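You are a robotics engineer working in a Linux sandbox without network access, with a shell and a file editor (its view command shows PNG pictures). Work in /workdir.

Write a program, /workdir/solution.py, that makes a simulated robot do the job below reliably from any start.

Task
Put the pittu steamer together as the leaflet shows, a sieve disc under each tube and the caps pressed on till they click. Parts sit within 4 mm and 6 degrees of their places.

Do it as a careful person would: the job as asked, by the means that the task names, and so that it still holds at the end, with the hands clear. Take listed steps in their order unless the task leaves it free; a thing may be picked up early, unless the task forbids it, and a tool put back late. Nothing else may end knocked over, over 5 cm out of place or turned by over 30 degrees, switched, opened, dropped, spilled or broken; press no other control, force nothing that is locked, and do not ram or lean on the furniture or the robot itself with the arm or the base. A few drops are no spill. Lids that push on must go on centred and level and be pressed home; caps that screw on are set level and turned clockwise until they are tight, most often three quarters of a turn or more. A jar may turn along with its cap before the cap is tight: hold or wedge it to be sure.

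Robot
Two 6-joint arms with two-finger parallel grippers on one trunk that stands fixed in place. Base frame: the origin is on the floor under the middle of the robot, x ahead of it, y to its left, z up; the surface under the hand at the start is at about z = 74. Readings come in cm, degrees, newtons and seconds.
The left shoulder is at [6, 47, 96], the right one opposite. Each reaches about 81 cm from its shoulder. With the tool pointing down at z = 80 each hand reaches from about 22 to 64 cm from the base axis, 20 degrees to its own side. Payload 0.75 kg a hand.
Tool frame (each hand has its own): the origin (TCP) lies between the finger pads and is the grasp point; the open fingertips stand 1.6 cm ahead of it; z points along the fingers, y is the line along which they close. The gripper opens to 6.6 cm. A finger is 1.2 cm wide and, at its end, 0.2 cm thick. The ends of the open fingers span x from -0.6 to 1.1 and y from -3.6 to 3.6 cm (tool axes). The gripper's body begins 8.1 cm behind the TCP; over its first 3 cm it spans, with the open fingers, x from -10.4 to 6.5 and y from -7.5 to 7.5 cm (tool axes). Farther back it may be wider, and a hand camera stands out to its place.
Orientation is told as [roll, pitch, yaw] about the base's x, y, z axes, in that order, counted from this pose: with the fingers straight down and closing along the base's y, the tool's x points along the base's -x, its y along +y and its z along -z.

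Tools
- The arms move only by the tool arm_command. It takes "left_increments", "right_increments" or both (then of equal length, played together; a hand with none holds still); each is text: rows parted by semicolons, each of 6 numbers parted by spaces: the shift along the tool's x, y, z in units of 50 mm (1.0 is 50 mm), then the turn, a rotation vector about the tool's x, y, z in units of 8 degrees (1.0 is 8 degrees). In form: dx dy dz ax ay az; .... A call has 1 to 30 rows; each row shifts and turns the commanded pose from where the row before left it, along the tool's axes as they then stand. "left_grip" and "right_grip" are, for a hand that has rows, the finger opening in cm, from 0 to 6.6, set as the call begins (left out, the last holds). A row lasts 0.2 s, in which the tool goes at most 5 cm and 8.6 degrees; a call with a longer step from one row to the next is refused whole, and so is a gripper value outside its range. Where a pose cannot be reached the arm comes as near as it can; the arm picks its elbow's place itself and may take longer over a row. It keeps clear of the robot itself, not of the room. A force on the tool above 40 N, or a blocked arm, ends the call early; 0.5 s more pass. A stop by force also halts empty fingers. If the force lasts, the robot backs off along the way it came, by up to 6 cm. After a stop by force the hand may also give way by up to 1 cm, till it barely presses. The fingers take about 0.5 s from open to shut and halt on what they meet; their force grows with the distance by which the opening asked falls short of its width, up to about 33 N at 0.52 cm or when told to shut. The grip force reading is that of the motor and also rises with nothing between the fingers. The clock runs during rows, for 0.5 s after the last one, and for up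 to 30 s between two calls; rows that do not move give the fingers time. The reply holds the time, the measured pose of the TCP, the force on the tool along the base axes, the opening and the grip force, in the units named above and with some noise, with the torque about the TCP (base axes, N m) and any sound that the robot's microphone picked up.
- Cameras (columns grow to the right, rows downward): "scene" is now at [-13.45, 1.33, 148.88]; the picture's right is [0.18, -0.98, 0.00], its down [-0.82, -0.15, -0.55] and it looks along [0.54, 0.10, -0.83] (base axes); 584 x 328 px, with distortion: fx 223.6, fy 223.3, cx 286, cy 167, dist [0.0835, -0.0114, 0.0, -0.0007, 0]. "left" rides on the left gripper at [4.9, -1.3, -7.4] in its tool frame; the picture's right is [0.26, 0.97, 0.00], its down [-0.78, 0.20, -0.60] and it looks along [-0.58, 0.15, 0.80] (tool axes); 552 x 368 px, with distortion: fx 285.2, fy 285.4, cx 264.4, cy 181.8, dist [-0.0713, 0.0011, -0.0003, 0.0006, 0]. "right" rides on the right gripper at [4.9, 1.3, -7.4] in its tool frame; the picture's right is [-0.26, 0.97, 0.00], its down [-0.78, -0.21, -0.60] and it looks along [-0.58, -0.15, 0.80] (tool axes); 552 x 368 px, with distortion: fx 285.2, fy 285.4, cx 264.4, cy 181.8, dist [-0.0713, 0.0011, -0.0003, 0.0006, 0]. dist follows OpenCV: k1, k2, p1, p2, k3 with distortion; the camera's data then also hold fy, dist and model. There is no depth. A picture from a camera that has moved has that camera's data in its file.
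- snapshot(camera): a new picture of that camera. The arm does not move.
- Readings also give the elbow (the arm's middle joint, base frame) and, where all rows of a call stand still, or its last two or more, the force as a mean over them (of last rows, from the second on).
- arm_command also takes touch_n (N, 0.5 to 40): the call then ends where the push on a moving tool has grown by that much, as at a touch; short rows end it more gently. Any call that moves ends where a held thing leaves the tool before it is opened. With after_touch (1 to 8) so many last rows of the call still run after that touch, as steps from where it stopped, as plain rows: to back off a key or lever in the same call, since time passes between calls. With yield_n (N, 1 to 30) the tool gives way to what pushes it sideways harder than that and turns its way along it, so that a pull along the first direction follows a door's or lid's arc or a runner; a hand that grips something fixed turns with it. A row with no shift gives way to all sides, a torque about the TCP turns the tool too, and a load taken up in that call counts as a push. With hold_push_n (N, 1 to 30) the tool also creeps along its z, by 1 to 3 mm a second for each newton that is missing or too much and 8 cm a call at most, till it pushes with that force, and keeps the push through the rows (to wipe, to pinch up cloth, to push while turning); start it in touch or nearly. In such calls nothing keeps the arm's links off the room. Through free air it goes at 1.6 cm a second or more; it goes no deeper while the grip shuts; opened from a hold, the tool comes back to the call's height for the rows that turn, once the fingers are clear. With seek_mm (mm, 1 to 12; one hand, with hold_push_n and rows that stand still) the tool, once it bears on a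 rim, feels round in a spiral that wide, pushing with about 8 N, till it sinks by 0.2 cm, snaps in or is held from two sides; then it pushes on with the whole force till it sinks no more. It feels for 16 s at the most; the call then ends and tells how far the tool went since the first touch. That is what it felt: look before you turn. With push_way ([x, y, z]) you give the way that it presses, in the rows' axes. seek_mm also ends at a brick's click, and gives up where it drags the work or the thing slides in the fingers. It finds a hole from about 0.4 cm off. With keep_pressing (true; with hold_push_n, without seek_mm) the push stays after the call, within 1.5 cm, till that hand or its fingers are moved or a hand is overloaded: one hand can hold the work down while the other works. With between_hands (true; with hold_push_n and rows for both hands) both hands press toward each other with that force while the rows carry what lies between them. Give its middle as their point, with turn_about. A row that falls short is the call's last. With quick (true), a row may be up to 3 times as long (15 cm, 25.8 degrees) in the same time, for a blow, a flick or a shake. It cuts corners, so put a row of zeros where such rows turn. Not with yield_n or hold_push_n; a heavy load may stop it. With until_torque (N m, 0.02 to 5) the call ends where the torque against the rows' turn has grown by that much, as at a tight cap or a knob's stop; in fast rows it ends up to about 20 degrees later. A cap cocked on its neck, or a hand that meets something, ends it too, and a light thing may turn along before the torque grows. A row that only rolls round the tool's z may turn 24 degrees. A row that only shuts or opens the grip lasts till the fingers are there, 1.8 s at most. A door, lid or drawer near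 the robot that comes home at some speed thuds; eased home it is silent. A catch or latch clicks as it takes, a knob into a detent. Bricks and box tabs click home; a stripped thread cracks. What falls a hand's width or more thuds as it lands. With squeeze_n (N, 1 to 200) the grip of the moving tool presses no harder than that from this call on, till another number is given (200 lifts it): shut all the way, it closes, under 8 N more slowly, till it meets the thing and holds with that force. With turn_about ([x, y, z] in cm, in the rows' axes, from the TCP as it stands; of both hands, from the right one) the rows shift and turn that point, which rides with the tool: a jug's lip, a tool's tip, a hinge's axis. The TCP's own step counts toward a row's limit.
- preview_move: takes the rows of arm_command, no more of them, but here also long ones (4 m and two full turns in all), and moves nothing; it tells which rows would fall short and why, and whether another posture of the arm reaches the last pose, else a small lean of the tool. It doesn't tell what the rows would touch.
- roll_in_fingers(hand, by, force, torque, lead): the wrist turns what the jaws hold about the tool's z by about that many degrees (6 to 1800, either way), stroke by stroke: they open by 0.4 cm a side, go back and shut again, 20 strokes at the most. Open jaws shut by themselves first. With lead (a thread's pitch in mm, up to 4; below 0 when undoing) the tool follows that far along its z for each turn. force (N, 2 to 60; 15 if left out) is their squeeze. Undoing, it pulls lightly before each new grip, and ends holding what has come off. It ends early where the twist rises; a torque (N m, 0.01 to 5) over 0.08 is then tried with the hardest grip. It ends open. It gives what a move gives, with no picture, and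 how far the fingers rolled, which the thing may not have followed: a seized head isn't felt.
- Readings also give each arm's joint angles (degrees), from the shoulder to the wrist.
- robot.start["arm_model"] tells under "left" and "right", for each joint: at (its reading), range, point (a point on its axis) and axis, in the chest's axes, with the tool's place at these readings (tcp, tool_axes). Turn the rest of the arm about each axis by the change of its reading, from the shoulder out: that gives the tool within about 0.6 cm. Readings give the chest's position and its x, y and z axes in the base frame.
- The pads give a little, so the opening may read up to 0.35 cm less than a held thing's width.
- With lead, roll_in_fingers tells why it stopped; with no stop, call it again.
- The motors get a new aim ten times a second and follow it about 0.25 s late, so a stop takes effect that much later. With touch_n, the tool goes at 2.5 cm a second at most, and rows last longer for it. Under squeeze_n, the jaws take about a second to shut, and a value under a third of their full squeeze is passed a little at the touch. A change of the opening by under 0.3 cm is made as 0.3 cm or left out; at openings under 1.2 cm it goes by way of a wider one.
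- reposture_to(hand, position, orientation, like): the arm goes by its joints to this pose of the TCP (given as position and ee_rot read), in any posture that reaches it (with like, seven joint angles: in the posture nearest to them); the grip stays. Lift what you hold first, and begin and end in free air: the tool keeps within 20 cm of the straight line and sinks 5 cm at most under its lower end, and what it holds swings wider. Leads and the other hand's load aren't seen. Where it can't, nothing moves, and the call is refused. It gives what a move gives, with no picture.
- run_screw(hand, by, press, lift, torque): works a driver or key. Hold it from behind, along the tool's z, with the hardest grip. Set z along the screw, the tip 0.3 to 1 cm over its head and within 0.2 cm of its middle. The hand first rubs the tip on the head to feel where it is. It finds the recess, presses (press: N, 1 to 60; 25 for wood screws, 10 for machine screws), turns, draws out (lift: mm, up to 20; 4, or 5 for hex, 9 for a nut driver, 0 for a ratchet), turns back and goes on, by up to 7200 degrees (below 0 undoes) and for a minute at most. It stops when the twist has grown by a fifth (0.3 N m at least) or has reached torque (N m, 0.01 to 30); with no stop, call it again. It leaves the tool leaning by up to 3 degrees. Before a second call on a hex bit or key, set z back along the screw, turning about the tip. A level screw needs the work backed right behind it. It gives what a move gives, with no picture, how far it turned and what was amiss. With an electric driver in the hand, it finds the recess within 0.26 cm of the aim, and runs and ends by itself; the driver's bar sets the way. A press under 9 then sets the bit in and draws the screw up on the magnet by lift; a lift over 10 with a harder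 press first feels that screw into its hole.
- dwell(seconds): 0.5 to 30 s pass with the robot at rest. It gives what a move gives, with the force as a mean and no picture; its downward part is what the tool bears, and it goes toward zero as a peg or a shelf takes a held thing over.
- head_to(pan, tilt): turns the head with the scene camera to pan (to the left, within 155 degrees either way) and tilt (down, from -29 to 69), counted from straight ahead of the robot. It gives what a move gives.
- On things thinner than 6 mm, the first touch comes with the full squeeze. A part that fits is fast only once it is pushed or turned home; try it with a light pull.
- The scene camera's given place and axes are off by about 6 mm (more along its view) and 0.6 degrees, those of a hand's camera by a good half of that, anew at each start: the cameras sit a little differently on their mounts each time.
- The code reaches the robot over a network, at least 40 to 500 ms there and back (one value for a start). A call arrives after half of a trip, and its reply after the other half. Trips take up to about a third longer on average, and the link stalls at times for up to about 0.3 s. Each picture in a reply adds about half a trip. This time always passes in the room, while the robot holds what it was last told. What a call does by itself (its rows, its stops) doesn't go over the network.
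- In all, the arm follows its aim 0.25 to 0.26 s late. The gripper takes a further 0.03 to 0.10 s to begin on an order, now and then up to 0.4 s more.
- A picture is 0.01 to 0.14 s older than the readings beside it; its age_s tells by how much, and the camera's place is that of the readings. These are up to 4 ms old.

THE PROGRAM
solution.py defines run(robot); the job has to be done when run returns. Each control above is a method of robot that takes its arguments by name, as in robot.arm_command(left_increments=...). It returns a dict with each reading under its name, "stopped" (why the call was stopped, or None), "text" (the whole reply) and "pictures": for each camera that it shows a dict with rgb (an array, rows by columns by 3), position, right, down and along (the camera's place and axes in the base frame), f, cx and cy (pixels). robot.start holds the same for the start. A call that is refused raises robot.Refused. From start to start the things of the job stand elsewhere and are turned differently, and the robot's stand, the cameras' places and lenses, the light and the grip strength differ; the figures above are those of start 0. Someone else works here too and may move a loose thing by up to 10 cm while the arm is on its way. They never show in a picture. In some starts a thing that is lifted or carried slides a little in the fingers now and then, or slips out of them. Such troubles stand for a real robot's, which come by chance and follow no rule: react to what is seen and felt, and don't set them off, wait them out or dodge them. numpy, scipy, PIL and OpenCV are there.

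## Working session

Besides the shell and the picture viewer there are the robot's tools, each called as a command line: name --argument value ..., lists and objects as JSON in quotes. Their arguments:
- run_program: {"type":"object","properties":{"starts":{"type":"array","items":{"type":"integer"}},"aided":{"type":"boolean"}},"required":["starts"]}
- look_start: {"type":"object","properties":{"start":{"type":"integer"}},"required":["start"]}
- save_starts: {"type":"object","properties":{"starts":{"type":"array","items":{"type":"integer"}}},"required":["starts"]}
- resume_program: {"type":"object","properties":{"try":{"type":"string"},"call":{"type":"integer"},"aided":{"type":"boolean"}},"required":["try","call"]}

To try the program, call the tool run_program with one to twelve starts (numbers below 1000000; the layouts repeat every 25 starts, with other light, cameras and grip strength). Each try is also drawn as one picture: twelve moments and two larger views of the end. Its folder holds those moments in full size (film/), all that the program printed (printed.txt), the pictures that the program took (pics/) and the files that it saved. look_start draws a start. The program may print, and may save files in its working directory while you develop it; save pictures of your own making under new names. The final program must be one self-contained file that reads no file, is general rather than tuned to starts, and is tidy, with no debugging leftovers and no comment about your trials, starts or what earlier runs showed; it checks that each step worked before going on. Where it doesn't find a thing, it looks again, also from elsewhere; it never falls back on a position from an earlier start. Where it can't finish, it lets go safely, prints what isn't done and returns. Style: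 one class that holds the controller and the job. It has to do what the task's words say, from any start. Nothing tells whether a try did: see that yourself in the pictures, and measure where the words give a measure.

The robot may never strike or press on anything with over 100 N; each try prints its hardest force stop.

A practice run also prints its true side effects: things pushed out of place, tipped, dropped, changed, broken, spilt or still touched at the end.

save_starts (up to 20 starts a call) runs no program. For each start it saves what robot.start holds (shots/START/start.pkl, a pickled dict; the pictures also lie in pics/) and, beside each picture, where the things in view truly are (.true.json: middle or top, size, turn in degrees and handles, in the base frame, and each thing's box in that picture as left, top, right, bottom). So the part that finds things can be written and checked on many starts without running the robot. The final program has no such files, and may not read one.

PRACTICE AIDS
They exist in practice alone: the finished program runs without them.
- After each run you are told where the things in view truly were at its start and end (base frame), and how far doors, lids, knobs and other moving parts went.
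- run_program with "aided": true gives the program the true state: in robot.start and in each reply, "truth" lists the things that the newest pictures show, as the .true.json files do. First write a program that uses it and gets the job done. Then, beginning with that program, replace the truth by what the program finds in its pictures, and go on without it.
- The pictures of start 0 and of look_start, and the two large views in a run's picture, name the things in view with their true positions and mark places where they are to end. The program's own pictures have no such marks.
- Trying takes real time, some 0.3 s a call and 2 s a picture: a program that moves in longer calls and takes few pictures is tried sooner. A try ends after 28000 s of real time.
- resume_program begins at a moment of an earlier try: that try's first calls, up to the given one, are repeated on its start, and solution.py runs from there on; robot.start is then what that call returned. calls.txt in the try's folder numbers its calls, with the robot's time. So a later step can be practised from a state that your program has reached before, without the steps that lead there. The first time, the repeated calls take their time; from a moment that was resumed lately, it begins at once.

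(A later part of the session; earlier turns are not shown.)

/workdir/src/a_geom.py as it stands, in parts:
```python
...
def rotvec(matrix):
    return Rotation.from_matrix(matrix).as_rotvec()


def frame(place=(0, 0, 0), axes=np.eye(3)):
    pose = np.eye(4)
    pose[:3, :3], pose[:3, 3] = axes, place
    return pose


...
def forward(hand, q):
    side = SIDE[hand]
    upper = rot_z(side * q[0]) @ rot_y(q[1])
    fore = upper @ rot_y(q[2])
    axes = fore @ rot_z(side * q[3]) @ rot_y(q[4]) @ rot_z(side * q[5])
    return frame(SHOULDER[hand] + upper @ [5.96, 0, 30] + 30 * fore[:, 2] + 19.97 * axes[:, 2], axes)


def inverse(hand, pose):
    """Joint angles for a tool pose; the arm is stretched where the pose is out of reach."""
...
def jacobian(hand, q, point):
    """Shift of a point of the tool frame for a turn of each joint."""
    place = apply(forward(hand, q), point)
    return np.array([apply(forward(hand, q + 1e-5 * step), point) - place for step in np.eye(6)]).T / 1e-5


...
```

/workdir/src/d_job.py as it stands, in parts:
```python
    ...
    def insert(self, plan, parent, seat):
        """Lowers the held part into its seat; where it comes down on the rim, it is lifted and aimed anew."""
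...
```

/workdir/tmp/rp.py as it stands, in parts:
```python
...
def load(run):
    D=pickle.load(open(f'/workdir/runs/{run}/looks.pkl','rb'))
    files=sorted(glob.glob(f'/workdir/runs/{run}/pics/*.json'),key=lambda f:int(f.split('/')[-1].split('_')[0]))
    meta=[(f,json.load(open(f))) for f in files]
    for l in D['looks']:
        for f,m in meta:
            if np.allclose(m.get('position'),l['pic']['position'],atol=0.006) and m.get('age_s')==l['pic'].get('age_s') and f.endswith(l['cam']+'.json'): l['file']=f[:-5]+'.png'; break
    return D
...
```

```bash
cd /workdir/tmp && cat > st1.py <<'E'
import re,glob,sys,numpy as np,collections
np.set_printoptions(precision=2,suppress=True,linewidth=200)
D=collections.defaultdict(list); depth=dict(lid=1,valve=1.4,disc=1.8,tube=1.6,cap=1.2); seat=collections.defaultdict(list)
for f in sorted(sum((glob.glob(f'/workdir/runs/{r}_*/log.txt') for r in sys.argv[1:]),[])):
    for l in open(f):
        w=l.split()
        if len(w)<3: continue
        if w[1]=='plan': kind=w[2]
        if w[1]=='lower':
            v=[float(x) for x in re.findall(r'-?\d+\.\d*',l)]
            st='rim' if abs(v[0]-depth[kind]+0.5)<.01 else 'seat' if v[0]<0.1 else 'hover' if abs(v[0]-depth[kind]-0.5)<.01 else 'first'
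            D[kind,st].append(v[1:7])
            if st in('rim','seat') and v[3]>0.28: print(f.split('/')[3],l.strip(),kind)
        if w[1]=='seated': seat[kind].append([float(x) for x in re.findall(r'-?\d+\.\d*',l)])
for k in sorted(D):
    a=np.array(D[k]); print(k,len(a),'xy',np.percentile(np.hypot(a[:,0],a[:,1]),[50,90,100]),'z',np.percentile(a[:,2],[0,10,50,90,100]),'Fz',np.percentile(a[:,5],[10,50,90,100]))
for k,a in seat.items():
    a=np.array(a); print(k,len(a),np.percentile(np.linalg.norm(a[:,:3],axis=1),[50,90,97,100]),np.percentile(a[:,3],[50,90,100]))
E
python3 st1.py 017 018 019
```

```text
017_start15 108 lower 1.3 [0.   0.01 0.32] [-4.9, -4.7, 1.0] disc
017_start15 242 lower 1.1 [ 0.05 -0.    0.43] [5.4, -5.8, 0.4] tube
017_start15 297 lower 1.1 [ 0.18 -0.06  0.43] [3.0, -4.0, 4.1] tube
017_start19 200 lower 1.1 [ 0.02 -0.05  0.34] [8.7, -7.0, 1.4] tube
017_start19 208 lower 1.1 [ 0.05 -0.04  0.32] [7.4, -6.7, 2.9] tube
017_start22 58 lower 0.5 [ 0.05 -0.09  0.44] [1.1, -0.6, -0.9] lid
017_start22 368 lower 0.7 [-0.04 -0.03  0.34] [8.3, -3.3, 1.0] cap
017_start23 197 lower 1.3 [ 0.01 -0.34  0.35] [1.8, -1.2, 1.3] disc
017_start23 391 lower 0.7 [ 0.03 -0.02  0.32] [1.2, 0.3, 2.8] cap
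017_start24 82 lower 0.9 [ 0.06 -0.11  0.29] [1.6, 0.0, 1.0] valve
017_start24 227 lower 1.1 [ 0.08 -0.02  0.35] [6.9, -8.4, 2.0] tube
017_start24 428 lower 0.7 [ 0.05 -0.04  0.47] [7.8, -6.0, 2.0] cap
017_start24 436 lower 0.7 [0.1  0.03 0.39] [6.2, -5.3, 1.0] cap
017_start24 448 lower 0.7 [ 0.14 -0.13  0.59] [7.8, -5.5, 1.4] cap
017_start24 457 lower 0.7 [ 0.06 -0.1   0.3 ] [7.1, -5.4, 2.9] cap
017_start9 57 lower 0.5 [ 0.08 -0.09  0.62] [-3.7, 4.2, -1.1] lid
017_start9 64 lower 0.5 [ 0.05 -0.07  0.63] [-5.5, 7.1, -2.7] lid
017_start9 456 lower 0.7 [0.09 0.06 0.5 ] [7.1, -6.2, 2.1] cap
018_start27 130 lower 1.3 [ 0.1 -0.1  0.3] [-3.0, 1.7, 0.7] disc
018_start27 136 lower 1.3 [ 0.13 -0.1   0.35] [-0.5, -0.7, 1.7] disc
018_start27 170 lower 0.05 [0.12 0.07 0.4 ] [0.4, 1.2, 2.1] disc
018_start27 179 lower 1.3 [0.1  0.1  0.43] [1.2, 1.2, 2.1] disc
018_start27 192 lower 1.3 [0.02 0.05 0.51] [0.2, 1.5, 0.5] disc
018_start27 201 lower 1.3 [0.06 0.16 0.34] [5.0, 7.4, -0.2] disc
018_start27 301 lower 1.1 [ 0.02 -0.07  0.38] [8.8, -8.1, 1.9] tube
018_start27 309 lower 1.1 [ 0.04 -0.06  0.41] [7.2, -5.9, 2.5] tube
018_start27 321 lower 1.1 [0.04 0.   0.36] [10.0, -7.5, 2.5] tube
018_start27 451 lower 0.7 [-0.05 -0.06  0.37] [4.8, -4.3, 2.3] cap
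018_start27 506 lower 0.7 [ 0.01 -0.17  0.5 ] [5.9, -6.6, 3.0] cap
018_start29 58 lower 0.05 [ 0.18 -0.17  0.57] [-1.1, 2.4, 1.0] lid
018_start29 88 lower 0.05 [ 0.01 -0.04  0.31] [3.3, -3.6, 1.4] valve
018_start29 274 lower 1.1 [0.06 0.   0.39] [7.9, 8.2, 2.2] tube
018_start29 323 lower 1.1 [ 0.01 -0.01  0.36] [4.4, -4.2, 2.3] tube
018_start29 477 lower 0.7 [0.01 0.01 0.29] [8.2, -7.8, 1.7] cap
018_start29 491 lower 0.7 [0.03 0.03 0.33] [7.0, -6.8, 1.7] cap
018_start33 237 lower 1.1 [ 0.12 -0.13  0.31] [6.8, -8.0, 1.2] tube
018_start33 360 lower 0.05 [-0.02 -0.07  0.53] [2.4, -1.7, 3.4] cap
018_start33 413 lower 0.7 [0.01 0.01 0.38] [5.3, -4.4, 1.7] cap
018_start36 140 lower 1.3 [0.18 0.08 0.37] [0.9, -0.1, 1.3] disc
018_start38 55 lower 0.5 [ 0.16 -0.01  0.29] [1.2, -0.6, -0.4] lid
018_start38 60 lower 0.5 [ 0.12 -0.03  0.68] [1.2, -0.4, -0.7] lid
018_start38 115 lower 0.05 [ 0.15 -0.26  0.33] [2.0, -1.2, 1.7] valve
018_start38 121 lower 0.9 [ 0.02 -0.1   0.32] [0.4, -1.1, 2.3] valve
018_start38 130 lower 0.9 [-0.02 -0.08  0.36] [7.4, -10.5, -0.3] valve
018_start38 137 lower 0.9 [ 0.13 -0.17  0.38] [7.0, -9.3, -0.2] valve
018_start38 150 lower 0.05 [ 0.14 -0.14  0.31] [7.2, -7.5, 0.4] valve
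018_start38 156 lower 0.05 [ 0.07 -0.09  0.75] [1.1, -1.2, 3.2] valve
018_start38 188 lower 0.05 [ 0.04 -0.03  0.3 ] [0.4, -0.7, 1.6] valve
018_start38 220 lower 1.3 [0.07 0.2  0.4 ] [-0.9, 0.4, 1.2] disc
018_start38 226 lower 1.3 [0.12 0.02 0.4 ] [0.7, 1.1, 1.4] disc
018_start38 317 lower 1.1 [0.01 0.09 0.47] [8.7, 8.0, 2.0] tube
018_start38 323 lower 1.1 [0.1  0.1  0.54] [1.6, 1.8, 1.4] tube
018_start38 423 lower 1.1 [0.1  0.15 0.42] [7.8, 8.7, 2.9] tube
018_start40 264 lower 1.1 [ 0.09 -0.06  0.43] [0.0, -0.8, 2.6] tube
018_start44 99 lower 1.3 [ 0.18 -0.12  0.37] [-0.3, 1.4, 1.1] disc
018_start44 333 lower 0.7 [ 0.06 -0.    0.41] [3.3, -3.7, 0.1] cap
018_start44 387 lower 0.7 [ 0.03 -0.06  0.37] [8.6, -4.9, 1.8] cap
018_start44 442 lower 0.7 [ 0.01 -0.11  0.52] [6.8, -5.6, 1.3] cap
018_start51 164 lower 0.05 [-0.02 -0.03  0.36] [0.1, 0.1, 1.7] disc
018_start51 335 lower 1.1 [ 0.23 -0.2   0.55] [6.4, -4.1, 5.6] tube
018_start51 497 lower 0.7 [-0.02  0.    0.29] [5.2, -4.9, -0.3] cap
018_start51 503 lower 0.7 [ 0.14 -0.18  0.4 ] [0.2, 0.6, 3.4] cap
018_start51 513 lower 0.7 [-0.01 -0.05  0.32] [4.8, -4.2, 0.9] cap
019_start56 130 lower 1.3 [-0.    0.06  0.39] [-1.8, -3.3, 1.1] disc
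019_start56 135 lower 1.3 [0.14 0.25 0.75] [-1.2, 0.0, 1.0] disc
019_start56 144 lower 1.3 [0.13 0.15 0.48] [2.0, 1.5, 1.1] disc
019_start57 151 lower 1.3 [ 0.2  -0.16  0.31] [1.3, -1.3, 2.2] disc
019_start57 298 lower 1.1 [ 0.05 -0.01  0.33] [9.1, -7.9, 2.9] tube
019_start57 307 lower 1.1 [ 0.14 -0.13  0.44] [-4.1, 2.9, 1.8] tube
019_start66 58 lower 0.5 [ 0.15 -0.11  0.41] [0.4, 0.1, -0.5] lid
019_start66 67 lower 0.05 [ 0.06 -0.11  0.33] [-4.2, 3.1, 0.3] lid
019_start68 59 lower 0.05 [ 0.08 -0.03  0.41] [-8.3, 9.0, -0.8] lid
019_start73 81 lower 0.9 [ 0.09 -0.07  0.46] [2.5, -2.8, 0.8] valve
019_start73 89 lower 0.9 [ 0.13 -0.12  0.4 ] [-0.2, 0.5, 1.3] valve
019_start73 147 lower 0.05 [0.01 0.01 0.31] [0.8, -0.7, 2.4] disc
019_start73 202 lower 1.3 [ 0.37 -0.23  0.88] [-0.5, 0.9, 8.2] disc
019_start73 207 lower 1.3 [ 0.31 -0.21  0.94] [0.5, 1.0, 7.6] disc
019_start73 219 lower 1.3 [ 0.36 -0.11  0.96] [1.9, -0.9, 13.4] disc
019_start73 226 lower 1.3 [ 0.25 -0.11  0.92] [3.2, -1.9, 14.6] disc
019_start73 237 lower 1.3 [ 0.26 -0.09  0.95] [3.1, -2.5, 11.8] disc
019_start73 246 lower 1.3 [ 0.21 -0.14  1.05] [2.8, -1.1, 2.0] disc
019_start73 272 lower 1.3 [ 0.16 -0.08  0.95] [-9.7, 5.5, 8.6] disc
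019_start73 278 lower 1.3 [ 0.23 -0.14  0.93] [1.6, -0.9, 11.6] disc
019_start73 287 lower 1.3 [ 0.26 -0.1   0.95] [4.0, -1.4, 12.4] disc
019_start73 293 lower 1.3 [ 0.31 -0.12  0.92] [3.7, -1.4, 10.9] disc
019_start73 303 lower 1.3 [ 0.33 -0.25  0.92] [2.5, -1.3, 10.2] disc
019_start73 312 lower 1.3 [ 0.37 -0.21  0.97] [4.9, -3.1, 11.0] disc
019_start73 338 lower 1.3 [ 0.16 -0.06  0.93] [-9.8, 7.1, 8.5] disc
019_start73 345 lower 1.3 [ 0.23 -0.15  0.94] [2.6, -2.5, 12.7] disc
019_start73 354 lower 1.3 [ 0.28 -0.12  0.96] [3.3, -1.5, 15.0] disc
019_start73 362 lower 1.3 [ 0.25 -0.09  0.87] [-0.8, 0.4, 8.9] disc
019_start73 371 lower 1.3 [ 0.25 -0.16  0.91] [2.8, -1.6, 12.7] disc
019_start73 377 lower 1.3 [ 0.23 -0.12  0.92] [2.2, -2.1, 12.0] disc
019_start73 405 lower 1.3 [ 0.18 -0.15  0.92] [-4.2, 1.5, 5.0] disc
019_start73 411 lower 1.3 [ 0.26 -0.1   0.98] [1.6, -2.7, 12.1] disc
019_start73 421 lower 1.3 [ 0.34 -0.11  0.96] [4.7, -2.3, 12.4] disc
019_start73 428 lower 1.3 [ 0.28 -0.07  0.95] [3.8, -2.1, 12.8] disc
019_start73 440 lower 1.3 [ 0.21 -0.08  0.93] [4.0, -1.7, 13.7] disc
019_start73 449 lower 1.3 [ 0.19 -0.15  0.97] [0.5, 0.9, 12.7] disc
019_start73 477 lower 1.3 [ 0.2  -0.09  0.96] [1.5, -0.9, 12.1] disc
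019_start73 486 lower 1.3 [ 0.18 -0.17  0.93] [-3.0, 2.3, 8.0] disc
019_start73 497 lower 1.3 [ 0.2  -0.13  0.94] [0.4, -0.5, 11.1] disc
019_start73 506 lower 1.3 [ 0.13 -0.01  0.93] [1.9, -0.2, 14.0] disc
019_start73 515 lower 1.3 [ 0.32 -0.13  0.95] [2.5, -0.6, 11.2] disc
019_start73 520 lower 1.3 [ 0.25 -0.09  0.95] [2.6, -0.9, 9.9] disc
019_start74 143 lower 0.05 [0.04 0.06 0.39] [0.7, 2.0, 1.1] disc
019_start74 148 lower 1.3 [0.12 0.09 0.65] [-2.8, -2.8, -0.4] disc
019_start74 280 lower 1.1 [0.1  0.   0.37] [8.0, -9.6, 2.0] tube
019_start74 340 lower 1.1 [ 0.22 -0.06  0.5 ] [8.4, -6.9, 1.4] tube
019_start74 490 lower 0.7 [0.03 0.03 0.54] [5.8, -3.5, 0.1] cap
019_start74 497 lower 0.05 [-0.    0.01  0.31] [5.3, -4.7, 0.1] cap
019_start74 506 lower 0.7 [-0.   -0.06  0.47] [7.1, -6.4, 2.7] cap
('cap', 'first') 88 xy [0.07 0.14 0.25] z [-0.56 -0.21  0.04  0.33  0.79] Fz [0.74 1.8  2.8  3.9 ]
('cap', 'hover') 94 xy [0.1  0.17 0.36] z [-0.61 -0.37 -0.06  0.25  0.57] Fz [-2.5  0.2  2.1  4. ]
('cap', 'rim') 88 xy [0.07 0.12 0.23] z [-0.53 -0.13  0.09  0.39  0.59] Fz [0.77 1.65 2.63 3.5 ]
('cap', 'seat') 67 xy [0.07 0.14 0.25] z [0.01 0.07 0.1  0.17 0.53] Fz [1.6  2.9  6.48 9.7 ]
('disc', 'first') 142 xy [0.1  0.21 0.37] z [-0.72 -0.22  0.04  0.29  0.65] Fz [-0.49  1.35  2.39  6.2 ]
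('disc', 'hover') 231 xy [0.12 0.24 0.47] z [-0.74 -0.26  0.    0.23  0.81] Fz [-2.2 -0.4  1.5  9.1]
('disc', 'rim') 142 xy [0.11 0.28 0.44] z [-0.73 -0.12  0.07  0.94  1.05] Fz [ 0.6   1.6  11.78 15.  ]
('disc', 'seat') 96 xy [0.08 0.17 0.33] z [-0.25 -0.1   0.06  0.2   0.4 ] Fz [1.05 1.7  2.8  9.1 ]
('lid', 'first') 44 xy [0.09 0.19 0.36] z [-0.45 -0.27 -0.03  0.22  0.41] Fz [-2.72 -0.7   0.07  0.2 ]
('lid', 'hover') 61 xy [0.11 0.23 0.45] z [-0.61 -0.29 -0.01  0.21  0.5 ] Fz [-4.7 -2.4 -1.2  0.2]
('lid', 'rim') 44 xy [0.08 0.13 0.19] z [-0.27 -0.13  0.03  0.37  0.68] Fz [-1.74 -0.55  0.1   1.3 ]
('lid', 'seat') 38 xy [0.08 0.14 0.25] z [-0.04 -0.    0.07  0.22  0.57] Fz [-1.89 -0.55  0.93  2.2 ]
('tube', 'first') 91 xy [0.1  0.21 0.3 ] z [-0.91 -0.21 -0.02  0.21  0.47] Fz [-0.2  0.7  1.6  2.1]
('tube', 'hover') 151 xy [0.13 0.29 0.56] z [-0.5  -0.24 -0.02  0.25  0.61] Fz [-3.7 -0.9  1.   2.4]
('tube', 'rim') 91 xy [0.07 0.18 0.3 ] z [-0.47 -0.22  0.04  0.41  0.55] Fz [-0.4  0.9  2.2  5.6]
('tube', 'seat') 71 xy [0.06 0.16 0.4 ] z [-0.07 -0.01  0.04  0.14  0.27] Fz [0.3 2.3 7.5 9.1]
('valve', 'first') 45 xy [0.08 0.18 0.35] z [-0.29 -0.16  0.01  0.15  0.39] Fz [-0.18  1.4   1.82  2.5 ]
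('valve', 'hover') 54 xy [0.11 0.24 0.5 ] z [-0.81 -0.25 -0.01  0.27  0.53] Fz [-2.8  -0.35  1.3   3.2 ]
('valve', 'rim') 45 xy [0.08 0.13 0.22] z [-0.41 -0.11  0.    0.31  0.46] Fz [0.04 1.4  2.1  2.8 ]
('valve', 'seat') 39 xy [0.05 0.13 0.3 ] z [-0.14 -0.12  0.03  0.3   0.75] Fz [0.68 1.7  2.34 4.4 ]
lid 35 [0.07 0.12 0.17 0.19] [0.22 0.42 0.48]
valve 34 [0.15 0.21 0.21 0.22] [0.41 0.83 1.82]
disc 92 [0.12 0.2  0.24 0.48] [0.64 1.87 3.97]
tube 71 [0.08 0.13 0.16 0.18] [0.34 0.56 0.73]
cap 65 [0.06 0.1  0.13 0.14] [0.61 1.   1.41]
```

```bash
cd /workdir/tmp && cat > cr1.py <<'E'
import pickle,glob,sys,numpy as np
sys.path.insert(0,'/workdir'); import solution as S
R=[]
for f in sorted(sum((glob.glob(f'/workdir/runs/{r}_*/looks.pkl') for r in ('017','018','019')),[])):
    for r in pickle.load(open(f,'rb'))['raw']:
        r['run']=f.split('/')[3]
        if 'q1' in r:
            r['creep']=len(r['joints'])>=6 and np.allclose(r['joints'][0],r['q0']) and np.allclose(r['joints'][1],r['q0']) and not np.allclose(r['joints'][-1],r['q0'])
        R.append(r)
pickle.dump(R,open('raw.pkl','wb')); print(len(R))
E
python3 cr1.py; python3 -c "import matplotlib; print(matplotlib.__version__)"; cat > plot.py <<'E'
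import numpy as np,cv2
from PIL import Image
def panel(series,xr,yr,title,w=500,h=330):
    im=np.full((h,w,3),255,np.uint8); P=lambda x,y:(int((x-xr[0])/(xr[1]-xr[0])*(w-1)),int((yr[1]-y)/(yr[1]-yr[0])*(h-1)))
    def ticks(r):
        s=10**np.floor(np.log10((r[1]-r[0])/3)); s*=[1,2,5][int(np.searchsorted([2,5],(r[1]-r[0])/3/s))]; return np.arange(np.ceil(r[0]/s),r[1]/s+1e-9)*s
    for x in ticks(xr): cv2.line(im,P(x,yr[0]),P(x,yr[1]),(120,)*3 if abs(x)<1e-9 else (220,)*3); cv2.putText(im,'%g'%round(x,3),(P(x,0)[0],h-4),0,0.35,(0,0,0))
    for y in ticks(yr): cv2.line(im,P(xr[0],y),P(xr[1],y),(120,)*3 if abs(y)<1e-9 else (220,)*3); cv2.putText(im,'%g'%round(y,3),(2,P(0,y)[1]),0,0.35,(0,0,0))
    for (X,Y),c in zip(series,[(220,0,0),(0,0,220),(0,150,0),(200,130,0)]):
        for x,y in zip(X,Y):
            if xr[0]<x<xr[1] and yr[0]<y<yr[1]: cv2.circle(im,P(x,y),1,c,-1)
    cv2.putText(im,title,(30,14),0,0.45,(0,0,0)); return im
def save(ims,cols=3):
    while len(ims)%cols: ims.append(0*ims[0])
    Image.fromarray(np.vstack([np.hstack(ims[i:i+cols]) for i in range(0,len(ims),cols)])).save('/workdir/tmp/v.png')
E
cat > cr2.py <<'E'
import pickle,numpy as np
from plot import *
DEG=np.pi/180
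R=[r for r in pickle.load(open('raw.pkl','rb')) if r.get('creep') and r['F'][2]<4 and '19_start73' not in r['run']]
want=np.array([r['joints'][-1]-r['q0'] for r in R])/DEG; got=np.array([r['q1']-r['q0'] for r in R])/DEG; lag0=np.array([r['lag0'] for r in R])/DEG; band=np.array([r['band'] for r in R])/DEG
ims=[]
for j in range(3):
    same=np.sign(lag0[:,j])==np.sign(want[:,j])
    ims.append(panel([(want[m,j],(got-want)[m,j]) for m in(same,~same)],(-3,3),(-1.2,1.2),'j%d err vs want (red same dir)'%j))
F0=np.array([r['F0'] for r in R])
import sys; sys.path.insert(0,'/workdir'); import solution as S
def tau(r,F,T,q):
    h=r['hand']; J=S.jacobian(h,q,np.zeros(3)); P=S.forward(h,q)
    W=np.array([S.rotvec(S.forward(h,q+1e-5*e)[:3,:3]@P[:3,:3].T) for e in np.eye(6)]).T/1e-5
    return J.T@np.array(F)/100+W.T@np.array(T)
t1=np.array([tau(r,r['F'],r['T'],r['q1']) for r in R]); t0=np.array([tau(r,r['F0'],r['T0'],r['q0']) for r in R]); lag1=np.array([r['joints'][-1]+r['leads'][-1]-r['q1'] for r in R])/DEG
for j in range(3): ims.append(panel([(lag1[:,j]-lag0[:,j],t1[:,j]-t0[:,j])],(-2.5,2.5),(-4,4),'j%d dtau vs dlag'%j))
for j in range(3): ims.append(panel([(lag1[:,j],t1[:,j])],(-1.6,1.6),(-2.5,2.5),'j%d tau vs lag'%j))
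save(ims)
E
python3 cr2.py
```

```text
10250Traceback (most recent call last):
  File "<string>", line 1, in <module>
    import matplotlib; print(matplotlib.__version__)
    ^^^^^^^^^^^^^^^^^
ModuleNotFoundError: No module named 'matplotlib'
```

View /workdir/tmp/v.png

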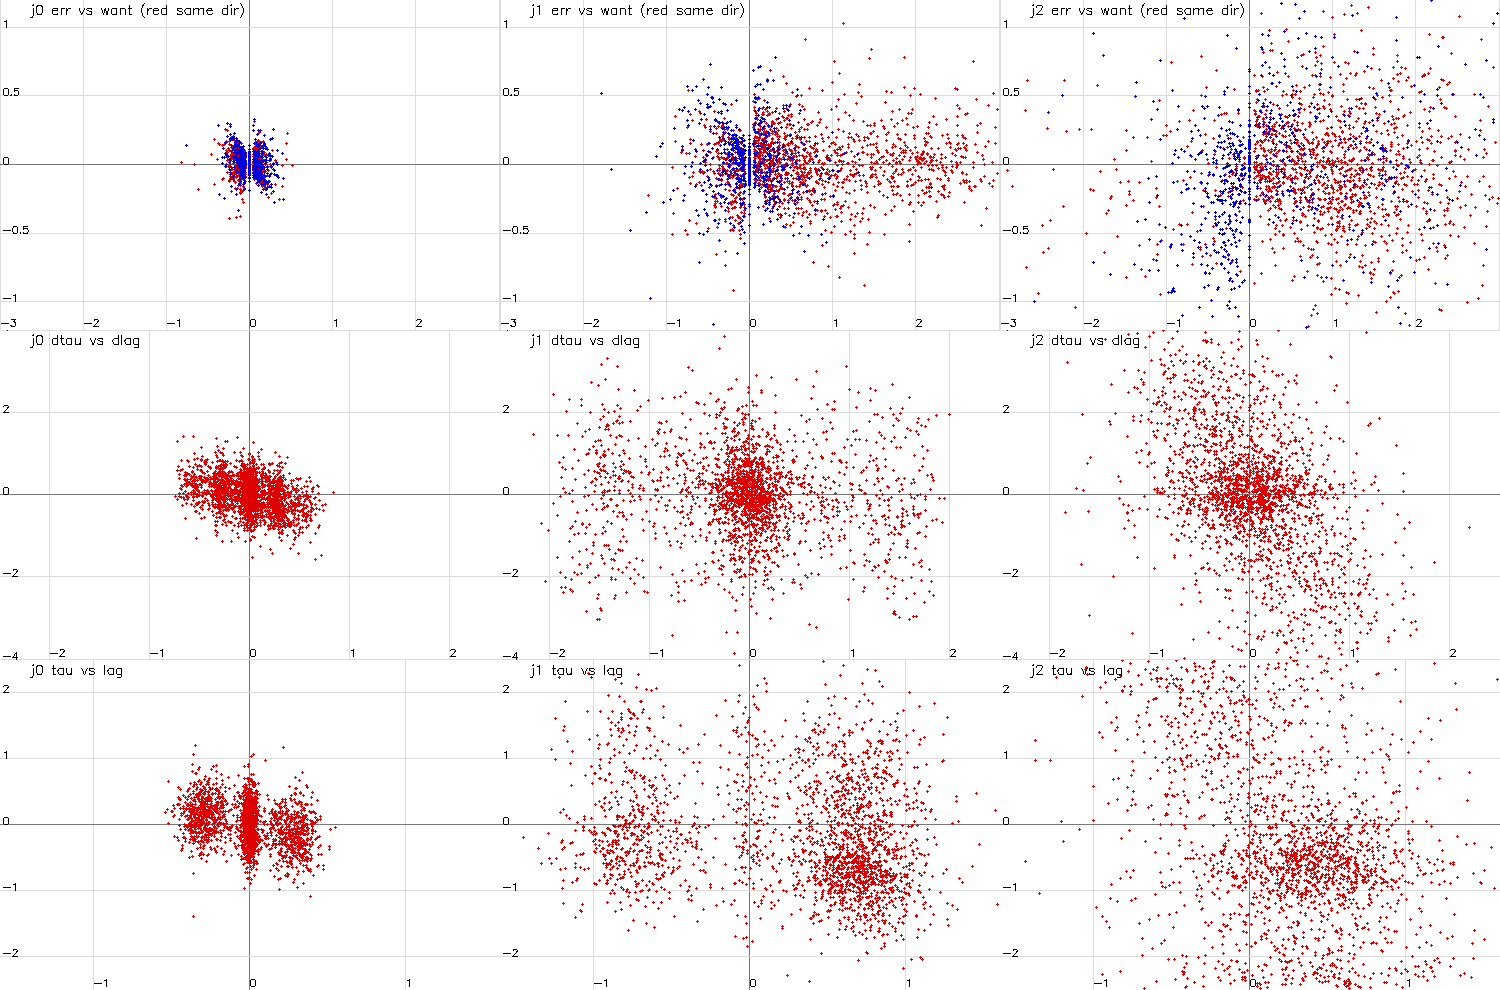

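```bash
cd /workdir/tmp && cat > cr3.py <<'E'
import pickle,numpy as np,sys
np.set_printoptions(precision=2,suppress=True,linewidth=220,floatmode='fixed',sign=' ')
DEG=np.pi/180
A=pickle.load(open('raw.pkl','rb'))
R=[r for r in A if r.get('creep') and r['F'][2]<4 and '19_start73' not in r['run']]
want=np.array([r['joints'][-1]-r['q0'] for r in R])/DEG; got=np.array([r['q1']-r['q0'] for r in R])/DEG
e=got-want; print(e.std(0)); print(np.corrcoef(e.T))
runs=sorted({r['run'] for r in R})
print([(x[-7:],round(float(e[[r['run']==x for r in R],2].std()),2)) for x in runs])
for r in A:
    if r['run']=='018_start38' and 104<=r['n']<=140 and 'q1' in r:
        cmd=(r['joints'][-1]+r['leads'][-1]-r['q0']-r['lag0'])/DEG
        print(r['n'],'C' if r['creep'] else ' ','q',r['q1'][[1,2,4]]/DEG,'dcmd',cmd[[1,2,4]],'want',((r['joints'][-1]-r['q0'])/DEG)[[1,2,4]],'got',((r['q1']-r['q0'])/DEG)[[1,2,4]],'lag',r['lag1'][[1,2,4]]/DEG,r['F'])
E
python3 cr3.py
```

```text
[ 0.07  0.23  0.47  0.20  0.38  0.21]
[[ 1.00  0.01  0.00 -0.22  0.01  0.22]
 [ 0.01  1.00 -0.62  0.02  0.56 -0.03]
 [ 0.00 -0.62  1.00 -0.02 -0.81  0.01]
 [-0.22  0.02 -0.02  1.00  0.01 -0.76]
 [ 0.01  0.56 -0.81  0.01  1.00 -0.01]
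 [ 0.22 -0.03  0.01 -0.76 -0.01  1.00]]
[('start14', 0.39), ('start15', 0.37), ('start16', 0.4), ('start17', 0.38), ('start18', 0.52), ('start19', 0.6), ('start20', 0.18), ('start21', 0.35), ('start22', 0.35), ('start23', 0.44), ('start24', 0.46), ('_start9', 0.58), ('start27', 0.6), ('start28', 0.51), ('start29', 0.4), ('start33', 0.44), ('start36', 0.59), ('start38', 0.51), ('start40', 0.44), ('start44', 0.44), ('start45', 0.43), ('start46', 0.53), ('start51', 0.65), ('start50', 0.41), ('start55', 0.33), ('start56', 0.43), ('start57', 0.5), ('start60', 0.33), ('start62', 0.36), ('start64', 0.24), ('start66', 0.37), ('start67', 0.41), ('start68', 0.58), ('start74', 0.46)]
105   q [ 51.35  35.09  71.27] dcmd [-0.19 -0.26  0.38] want [-0.18 -0.27  0.36] got [-0.30 -0.27  0.88] lag [-0.65  0.36 -0.15] [-1.7, 1.8, -3.4]
106   q [ 51.30  36.53  68.78] dcmd [-0.06  2.21 -2.55] want [-0.04  2.20 -2.57] got [-0.06  1.44 -2.49] lag [-0.65  0.37 -0.16] [7.6, -7.9, 0.9]
107 C q [ 51.14  39.46  66.50] dcmd [ 0.65  2.30 -1.59] want [ 0.00  2.31 -1.62] got [-0.15  2.93 -2.28] lag [ 0.15  0.35 -0.12] [4.8, -5.7, 0.7]
109 C q [ 51.30  39.38  67.03] dcmd [-0.15  0.18  0.12] want [ 0.00  0.17  0.00] got [ 0.16 -0.08  0.53] lag [-0.16  0.49 -0.33] [3.2, -4.1, 0.7]
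110 C q [ 51.14  39.61  66.95] dcmd [-0.81  0.23 -0.42] want [-0.24  0.36 -0.62] got [-0.16  0.23 -0.07] lag [-0.75  0.44 -0.15] [0.5, -0.8, -3.1]
111 C q [ 51.11  39.74  66.65] dcmd [-0.05  0.04 -0.53] want [-0.08  0.13 -0.54] got [-0.03  0.12 -0.30] lag [-0.76  0.36 -0.26] [-2.7, 2.3, -2.6]
112 C q [ 51.28  39.19  66.53] dcmd [ 1.57 -1.01  0.26] want [ 0.08 -0.29  0.00] got [ 0.17 -0.55 -0.12] lag [ 0.67 -0.19  0.12] [-7.3, 9.3, -1.1]
113 C q [ 51.20  41.19  64.22] dcmd [-1.46  2.69 -2.17] want [-0.08  2.20 -1.91] got [-0.08  2.00 -2.32] lag [-0.71  0.51  0.27] [8.7, -10.3, 0.0]
114 C q [ 51.12  42.80  62.28] dcmd [ 1.61  1.25 -1.45] want [ 0.19  1.45 -1.05] got [-0.08  1.61 -1.94] lag [ 0.98  0.15  0.76] [2.0, -1.2, 1.7]
115   q [ 51.17  38.22  67.92] dcmd [-0.64 -5.39  5.40] want [-0.08 -4.94  6.02] got [ 0.05 -4.58  5.64] lag [ 0.29 -0.40  0.23] [-4.0, 6.3, -2.8]
116   q [ 51.14  37.28  68.59] dcmd [-1.04 -0.28  0.30] want [-0.13 -0.36  0.38] got [-0.03 -0.94  0.67] lag [-0.71 -0.31 -0.02] [7.0, -8.6, -0.3]
117 C q [ 50.69  40.66  65.66] dcmd [-0.10  2.73 -1.94] want [-0.10  2.10 -1.82] got [-0.45  3.38 -2.93] lag [-0.58  0.31 -0.13] [9.3, -12.2, 0.0]
119 C q [ 50.74  39.72  66.45] dcmd [ 1.38 -0.96  0.13] want [ 0.11 -0.33  0.00] got [ 0.05 -0.94  0.79] lag [ 0.73 -0.30 -0.15] [-7.5, 9.1, -1.3]
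120 C q [ 50.96  41.37  64.29] dcmd [ 0.25  2.72 -2.44] want [ 0.27  2.10 -2.45] got [ 0.22  1.65 -2.17] lag [ 0.76  0.77 -0.42] [0.4, -1.1, 2.3]
121   q [ 50.76  37.92  67.54] dcmd [-1.15 -4.09  3.93] want [-0.14 -3.00  3.37] got [-0.21 -3.45  3.26] lag [-0.18 -0.30  0.18] [6.3, -8.0, 1.1]
122   q [ 50.89  37.47  68.65] dcmd [ 0.56 -1.31  1.19] want [ 0.07 -1.30  1.23] got [ 0.13 -0.45  1.11] lag [ 0.25 -0.32  0.21] [-4.7, 5.2, -2.3]
123   q [ 50.98  35.30  70.35] dcmd [ 0.29 -1.20  0.95] want [ 0.04 -1.21  1.02] got [ 0.10 -2.18  1.70] lag [ 0.44 -0.31  0.13] [-1.5, 1.9, 0.1]
125   q [ 51.85  33.68  71.90] dcmd [ 1.51 -2.58  2.13] want [ 1.23 -2.57  2.12] got [ 0.87 -1.61  1.55] lag [ 0.84 -0.32  0.16] [-8.1, 10.8, -2.5]
126   q [ 52.13  35.76  69.42] dcmd [-0.11  3.18 -2.86] want [-0.00  2.55 -2.55] got [ 0.28  2.08 -2.47] lag [ 0.60  0.33 -0.18] [2.5, -2.6, 1.4]
127 C q [ 51.74  38.37  67.20] dcmd [-1.65  2.06 -1.62] want [-0.32  2.07 -1.64] got [-0.38  2.60 -2.22] lag [-0.69  0.31 -0.14] [10.2, -11.6, 1.4]
129 C q [ 51.74  39.60  65.97] dcmd [-0.22  2.30 -2.15] want [-0.20  2.29 -2.13] got [-0.00  1.23 -1.23] lag [-0.91  1.38 -1.05] [7.4, -10.5, -0.3]
130   q [ 51.59  36.45  69.57] dcmd [-0.10 -4.26  4.02] want [-0.29 -2.56  2.82] got [-0.15 -3.14  3.60] lag [-0.77 -0.30  0.14] [1.3, -2.1, -3.0]
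131   q [ 51.75  36.71  68.88] dcmd [-0.10  1.20 -1.06] want [-0.15  0.58 -0.78] got [ 0.16  0.26 -0.69] lag [-0.91  0.48 -0.19] [5.2, -7.8, -0.4]
132 C q [ 51.63  38.34  67.26] dcmd [-0.15  1.78 -1.59] want [-0.32  1.90 -1.63] got [-0.12  1.63 -1.61] lag [-0.86  0.52 -0.16] [8.9, -10.7, -0.3]
134 C q [ 51.32  38.83  67.57] dcmd [ 0.86  0.06  0.16] want [ 0.00  0.21  0.00] got [-0.30  0.49  0.31] lag [ 0.30  0.17 -0.26] [-3.4, 3.3, -1.1]
135 C q [ 51.71  38.41  67.30] dcmd [ 0.57 -0.17 -0.47] want [ 0.13  0.00 -0.58] got [ 0.39 -0.42 -0.27] lag [ 0.57  0.41 -0.40] [-8.6, 9.5, -2.5]
136 C q [ 51.66  39.81  65.37] dcmd [-1.41  2.11 -1.89] want [-0.15  2.16 -2.12] got [-0.06  1.39 -1.94] lag [-0.78  1.13 -0.34] [7.0, -9.3, -0.2]
137   q [ 51.12  38.02  68.18] dcmd [-0.09 -4.37  4.05] want [-0.18 -2.88  3.55] got [-0.54 -1.79  2.82] lag [-0.50 -0.37  0.17] [0.6, -0.5, -3.2]
138   q [ 51.03  35.51  70.37] dcmd [ 1.20 -2.60  2.44] want [ 0.15 -2.61  2.45] got [-0.09 -2.51  2.18] lag [ 0.73 -0.41  0.27] [-3.6, 3.3, -2.3]
139   q [ 51.61  33.57  71.76] dcmd [ 0.57 -0.78  0.51] want [ 0.62 -0.82  0.61] got [ 0.58 -1.94  1.40] lag [ 0.70 -0.36  0.15] [-5.7, 8.2, -2.0]
```

```bash
cd /workdir/tmp && cat > cr4.py <<'E'
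import pickle,numpy as np,sys
sys.path.insert(0,'/workdir'); import solution as S
from plot import *
np.set_printoptions(precision=2,suppress=True,linewidth=220,floatmode='fixed',sign=' ')
DEG=np.pi/180
A=pickle.load(open('raw.pkl','rb')); C={}; out=[]
for r in A:
    k=r['run'],r['hand']; h=r['hand']
    if 'q1' not in r or r['run'].startswith('019'): C[k]=None; continue
    if k not in C: C[k]=S.forward(h,r['q0'])
    if C[k] is None: continue
    c0=S.inverse(h,C[k]); prev=C[k]
    C[k]=C[k]@np.linalg.inv(S.forward(h,r['q0']+r['lag0']))@S.forward(h,r['joints'][-1]+r['leads'][-1])
    r['c0'],r['c1']=c0,S.inverse(h,C[k]); out.append(r)
pickle.dump(out,open('raw2.pkl','wb'))
for r in out:
    if r['run']=='018_start38' and 104<=r['n']<=140:
        print(r['n'],'C' if r['creep'] else ' ',len(r['joints']),'c',r['c1'][[1,2,4]]/DEG,'dc',((r['c1']-r['c0'])/DEG)[[1,2,4]],'got',((r['q1']-r['q0'])/DEG)[[1,2,4]],'c-q',(r['c1']-r['q1'])/DEG)
R=[r for r in out if r['creep'] and r['F'][2]<4]
d=np.array([r['c1']-r['q1'] for r in R])/DEG; dc=np.array([r['c1']-r['c0'] for r in R])/DEG; q=np.array([r['q1'] for r in R])/DEG
save([panel([(q[:,2],d[:,4])],(30,100),(-3,3),'c-q j4 vs elbow'),panel([(d[:,2],d[:,4])],(-4,4),(-3,3),'j4 vs j2'),panel([(dc[:,2],d[:,4])],(-4,4),(-3,3),'j4 vs dc2')])
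E
python3 cr4.py
```

```text
105   3 c [ 49.66  36.21  70.01] dc [-0.20 -0.25  0.37] got [-0.30 -0.27  0.88] c-q [-0.07 -1.69  1.13 -0.21 -1.26 -0.13]
106   2 c [ 49.69  38.25  67.54] dc [ 0.03  2.03 -2.47] got [-0.06  1.44 -2.49] c-q [-0.22 -1.60  1.72 -0.17 -1.24  0.27]
107 C 7 c [ 50.45  40.35  66.05] dc [ 0.76  2.10 -1.49] got [-0.15  2.93 -2.28] c-q [ 0.29 -0.69  0.88  0.01 -0.45 -0.04]
109 C 6 c [ 50.30  40.53  66.17] dc [-0.15  0.18  0.12] got [ 0.16 -0.08  0.53] c-q [-0.27 -1.00  1.15  0.38 -0.85  0.03]
110 C 6 c [ 49.49  40.77  65.75] dc [-0.81  0.24 -0.42] got [-0.16  0.23 -0.07] c-q [ 0.31 -1.65  1.15 -0.28 -1.20  0.03]
111 C 6 c [ 49.43  40.81  65.22] dc [-0.06  0.05 -0.53] got [-0.03  0.12 -0.30] c-q [-0.25 -1.68  1.08 -0.08 -1.43  0.01]
112 C 6 c [ 51.05  39.71  65.53] dc [ 1.61 -1.10  0.31] got [ 0.17 -0.55 -0.12] c-q [ 0.03 -0.23  0.52 -0.16 -1.01 -0.03]
113 C 7 c [ 49.61  42.36  63.38] dc [-1.43  2.65 -2.15] got [-0.08  2.00 -2.32] c-q [-0.30 -1.58  1.17  0.13 -0.84 -0.06]
114 C 6 c [ 51.34  43.37  62.04] dc [ 1.73  1.01 -1.33] got [-0.08  1.61 -1.94] c-q [ 0.03  0.22  0.57 -0.09 -0.24  0.01]
115   2 c [ 50.47  38.43  67.22] dc [-0.88 -4.94  5.18] got [ 0.05 -4.58  5.64] c-q [ 0.20 -0.70  0.22  0.10 -0.69 -0.50]
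116   2 c [ 49.37  38.27  67.47] dc [-1.10 -0.17  0.25] got [-0.03 -0.94  0.67] c-q [ 0.28 -1.78  0.98  0.01 -1.12 -0.26]
117 C 7 c [ 49.37  40.80  65.62] dc [ 0.01  2.53 -1.85] got [-0.45  3.38 -2.93] c-q [-0.27 -1.32  0.14  0.03 -0.04  0.00]
119 C 6 c [ 50.76  39.83  65.75] dc [ 1.38 -0.97  0.13] got [ 0.05 -0.94  0.79] c-q [ 0.04  0.02  0.11 -0.13 -0.70 -0.07]
120 C 7 c [ 51.06  42.45  63.36] dc [ 0.30  2.61 -2.39] got [ 0.22  1.65 -2.17] c-q [-0.00  0.10  1.08 -0.20 -0.92  0.00]
121   2 c [ 49.80  38.56  67.20] dc [-1.26 -3.89  3.84] got [-0.21 -3.45  3.26] c-q [-0.08 -0.95  0.64 -0.16 -0.34  0.22]
122   2 c [ 50.34  37.29  68.37] dc [ 0.54 -1.27  1.17] got [ 0.13 -0.45  1.11] c-q [-0.06 -0.55 -0.18  0.11 -0.28  0.05]
123   3 c [ 50.62  36.12  69.31] dc [ 0.27 -1.17  0.94] got [ 0.10 -2.18  1.70] c-q [-0.05 -0.37  0.82 -0.20 -1.03 -0.17]
125   3 c [ 52.07  33.64  71.40] dc [ 1.46 -2.48  2.09] got [ 0.87 -1.61  1.55] c-q [-0.17  0.22 -0.04 -0.22 -0.49  0.49]
126   2 c [ 52.04  36.67  68.61] dc [-0.03  3.03 -2.79] got [ 0.28  2.08 -2.47] c-q [ 0.11 -0.08  0.91 -0.09 -0.81  0.22]
127 C 7 c [ 50.40  38.72  67.00] dc [-1.64  2.05 -1.61] got [-0.38  2.60 -2.22] c-q [ 0.32 -1.34  0.35 -0.05 -0.20  0.08]
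129 C 7 c [ 50.19  41.01  64.86] dc [-0.21  2.29 -2.14] got [-0.00  1.23 -1.23] c-q [ 0.02 -1.55  1.41 -0.08 -1.11 -0.08]
130   2 c [ 50.08  36.77  68.88] dc [-0.11 -4.24  4.02] got [-0.15 -3.14  3.60] c-q [-0.16 -1.51  0.32  0.16 -0.69 -0.43]
131   2 c [ 50.02  37.90  67.85] dc [-0.06  1.14 -1.03] got [ 0.16  0.26 -0.69] c-q [ 0.01 -1.73  1.19  0.03 -1.03 -0.11]
132 C 6 c [ 49.92  39.59  66.30] dc [-0.10  1.68 -1.55] got [-0.12  1.63 -1.61] c-q [ 0.06 -1.71  1.25 -0.01 -0.96 -0.02]
134 C 6 c [ 50.81  39.60  66.49] dc [ 0.89  0.01  0.19] got [-0.30  0.49  0.31] c-q [ 0.06 -0.51  0.76 -0.12 -1.09  0.03]
135 C 6 c [ 51.40  39.39  66.03] dc [ 0.59 -0.20 -0.46] got [ 0.39 -0.42 -0.27] c-q [ 0.08 -0.31  0.98 -0.03 -1.28  0.04]
136 C 7 c [ 49.99  41.50  64.14] dc [-1.41  2.10 -1.88] got [-0.06  1.39 -1.94] c-q [ 0.07 -1.66  1.69 -0.03 -1.22  0.03]
137   2 c [ 49.75  37.42  68.06] dc [-0.25 -4.07  3.91] got [-0.54 -1.79  2.82] c-q [-0.12 -1.37 -0.60  0.13 -0.13  0.23]
138   2 c [ 50.95  34.80  70.51] dc [ 1.20 -2.62  2.45] got [-0.09 -2.51  2.18] c-q [-0.14 -0.08 -0.71 -0.25  0.14  0.16]
139   3 c [ 51.53  34.00  71.03] dc [ 0.58 -0.80  0.52] got [ 0.58 -1.94  1.40] c-q [-0.12 -0.08  0.43 -0.32 -0.74 -0.07]
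```

```bash
cd /workdir/tmp && cat > cr5.py <<'E'
from rp import *
from scipy.spatial.transform import Rotation
np.set_printoptions(precision=3,suppress=True,linewidth=220,sign=' ')
DEG=S.DEG
for run in ('018_start38','018_start51'):
    D=pickle.load(open(f'/workdir/runs/{run}/looks.pkl','rb'))
    for h in S.HANDS:
        E=[];P=[];M=[]
        for l in D['looks']:
            r=l['reading']; axes=Rotation.from_euler("xyz", r[h+"_ee_rot"], degrees=True).as_matrix()@S.DOWN
            q=S.inverse(h,S.frame(r[h+'_position'],axes)); a=np.delete(r[h+'_joint angles'],2)*DEG
            F=S.forward(h,a); E.append((q-a)/DEG); P.append(np.r_[F[:3,3]-r[h+'_position'],S.rotvec(F[:3,:3]@axes.T)/DEG])
            if l['cam']==h:
                p=l['pic']; cam=S.frame(p['position'],np.c_[p['right'],p['down'],p['along']])
                m=np.linalg.inv(F)@cam; m2=np.linalg.inv(S.frame(r[h+'_position'],axes))@cam
                M.append(np.r_[m[:3,3],S.rotvec(m[:3,:3])/DEG,m2[:3,3],S.rotvec(m2[:3,:3])/DEG])
        print(run,h,'q-a mean',np.mean(E,0),'sd',np.std(E,0)); print('   pose diff mean',np.mean(P,0),'sd',np.std(P,0)); print('   mount sd (by joints, by pose)',np.std(M,0))
print({k:v for k,v in D['looks'][20]['reading'].items() if k.startswith('left')}); print(D['looks'][20]['pic'])
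E
python3 cr5.py
```

```text
018_start38 left q-a mean [ 0.003 -0.032  0.045  0.02  -0.069  0.057] sd [ 0.026  0.037  0.053  0.052  0.045  0.077]
   pose diff mean [-0.003  0.004  0.003  0.019  0.044 -0.065] sd [ 0.015  0.015  0.02   0.032  0.049  0.041]
   mount sd (by joints, by pose) [ 0.027  0.029  0.032  0.054  0.051  0.053  0.02   0.025  0.022  0.05   0.04   0.031]
018_start38 right q-a mean [ 0.003 -0.027  0.049 -0.008 -0.067  0.055] sd [ 0.034  0.057  0.08   0.051  0.068  0.058]
   pose diff mean [-0.005  0.001 -0.001 -0.018  0.03   0.051] sd [ 0.024  0.025  0.033  0.058  0.051  0.051]
   mount sd (by joints, by pose) [ 0.029  0.03   0.032  0.06   0.054  0.043  0.023  0.016  0.023  0.051  0.053  0.036]
018_start51 left q-a mean [ 0.001 -0.023  0.053  0.005 -0.067  0.042] sd [ 0.042  0.048  0.078  0.044  0.064  0.054]
   pose diff mean [-0.001  0.004  0.008  0.019  0.029 -0.045] sd [ 0.022  0.024  0.028  0.043  0.048  0.048]
   mount sd (by joints, by pose) [ 0.023  0.031  0.029  0.047  0.048  0.046  0.019  0.023  0.021  0.042  0.047  0.028]
018_start51 right q-a mean [ 0.001 -0.022  0.027 -0.007 -0.048  0.047] sd [ 0.035  0.039  0.052  0.058  0.052  0.067]
   pose diff mean [-0.002 -0.001  0.001 -0.007  0.036  0.043] sd [ 0.02   0.018  0.024  0.043  0.046  0.054]
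   mount sd (by joints, by pose) [ 0.032  0.028  0.03   0.051  0.045  0.051  0.021  0.014  0.021  0.044  0.036  0.033]
{'left_position': [34.53, 23.67, 77.86], 'left_ee_rot': [-2.0, -9.2, -50.2], 'left_ft_force': [-2.1, 2.4, 1.1], 'left_wrist_torque': [0.06, 0.06, 0.01], 'left_width': 3.92, 'left_gripper_force': 0.1, 'left_joint angles': [37.1, 21.0, 0.0, 123.1, 8.6, 27.7, -20.7], 'left_elbow': [19.0, 37.18, 121.88], "left joints allow a turn about the tool's z of": [150.0, -190.0]}
{'position': array([ 29.88,  27.63,  84.39]), 'right': array([ 0.584,  0.808, -0.075]), 'down': array([ 0.605, -0.372,  0.704]), 'along': array([ 0.541, -0.457, -0.706]), 'f': 285.2, 'cx': 264.4, 'cy': 181.8, 'fy': 285.4, 'dist': array([-0.071,  0.001, -0.   ,  0.001,  0.   ]), 'model': 'radial', 'age_s': 0.109}
```

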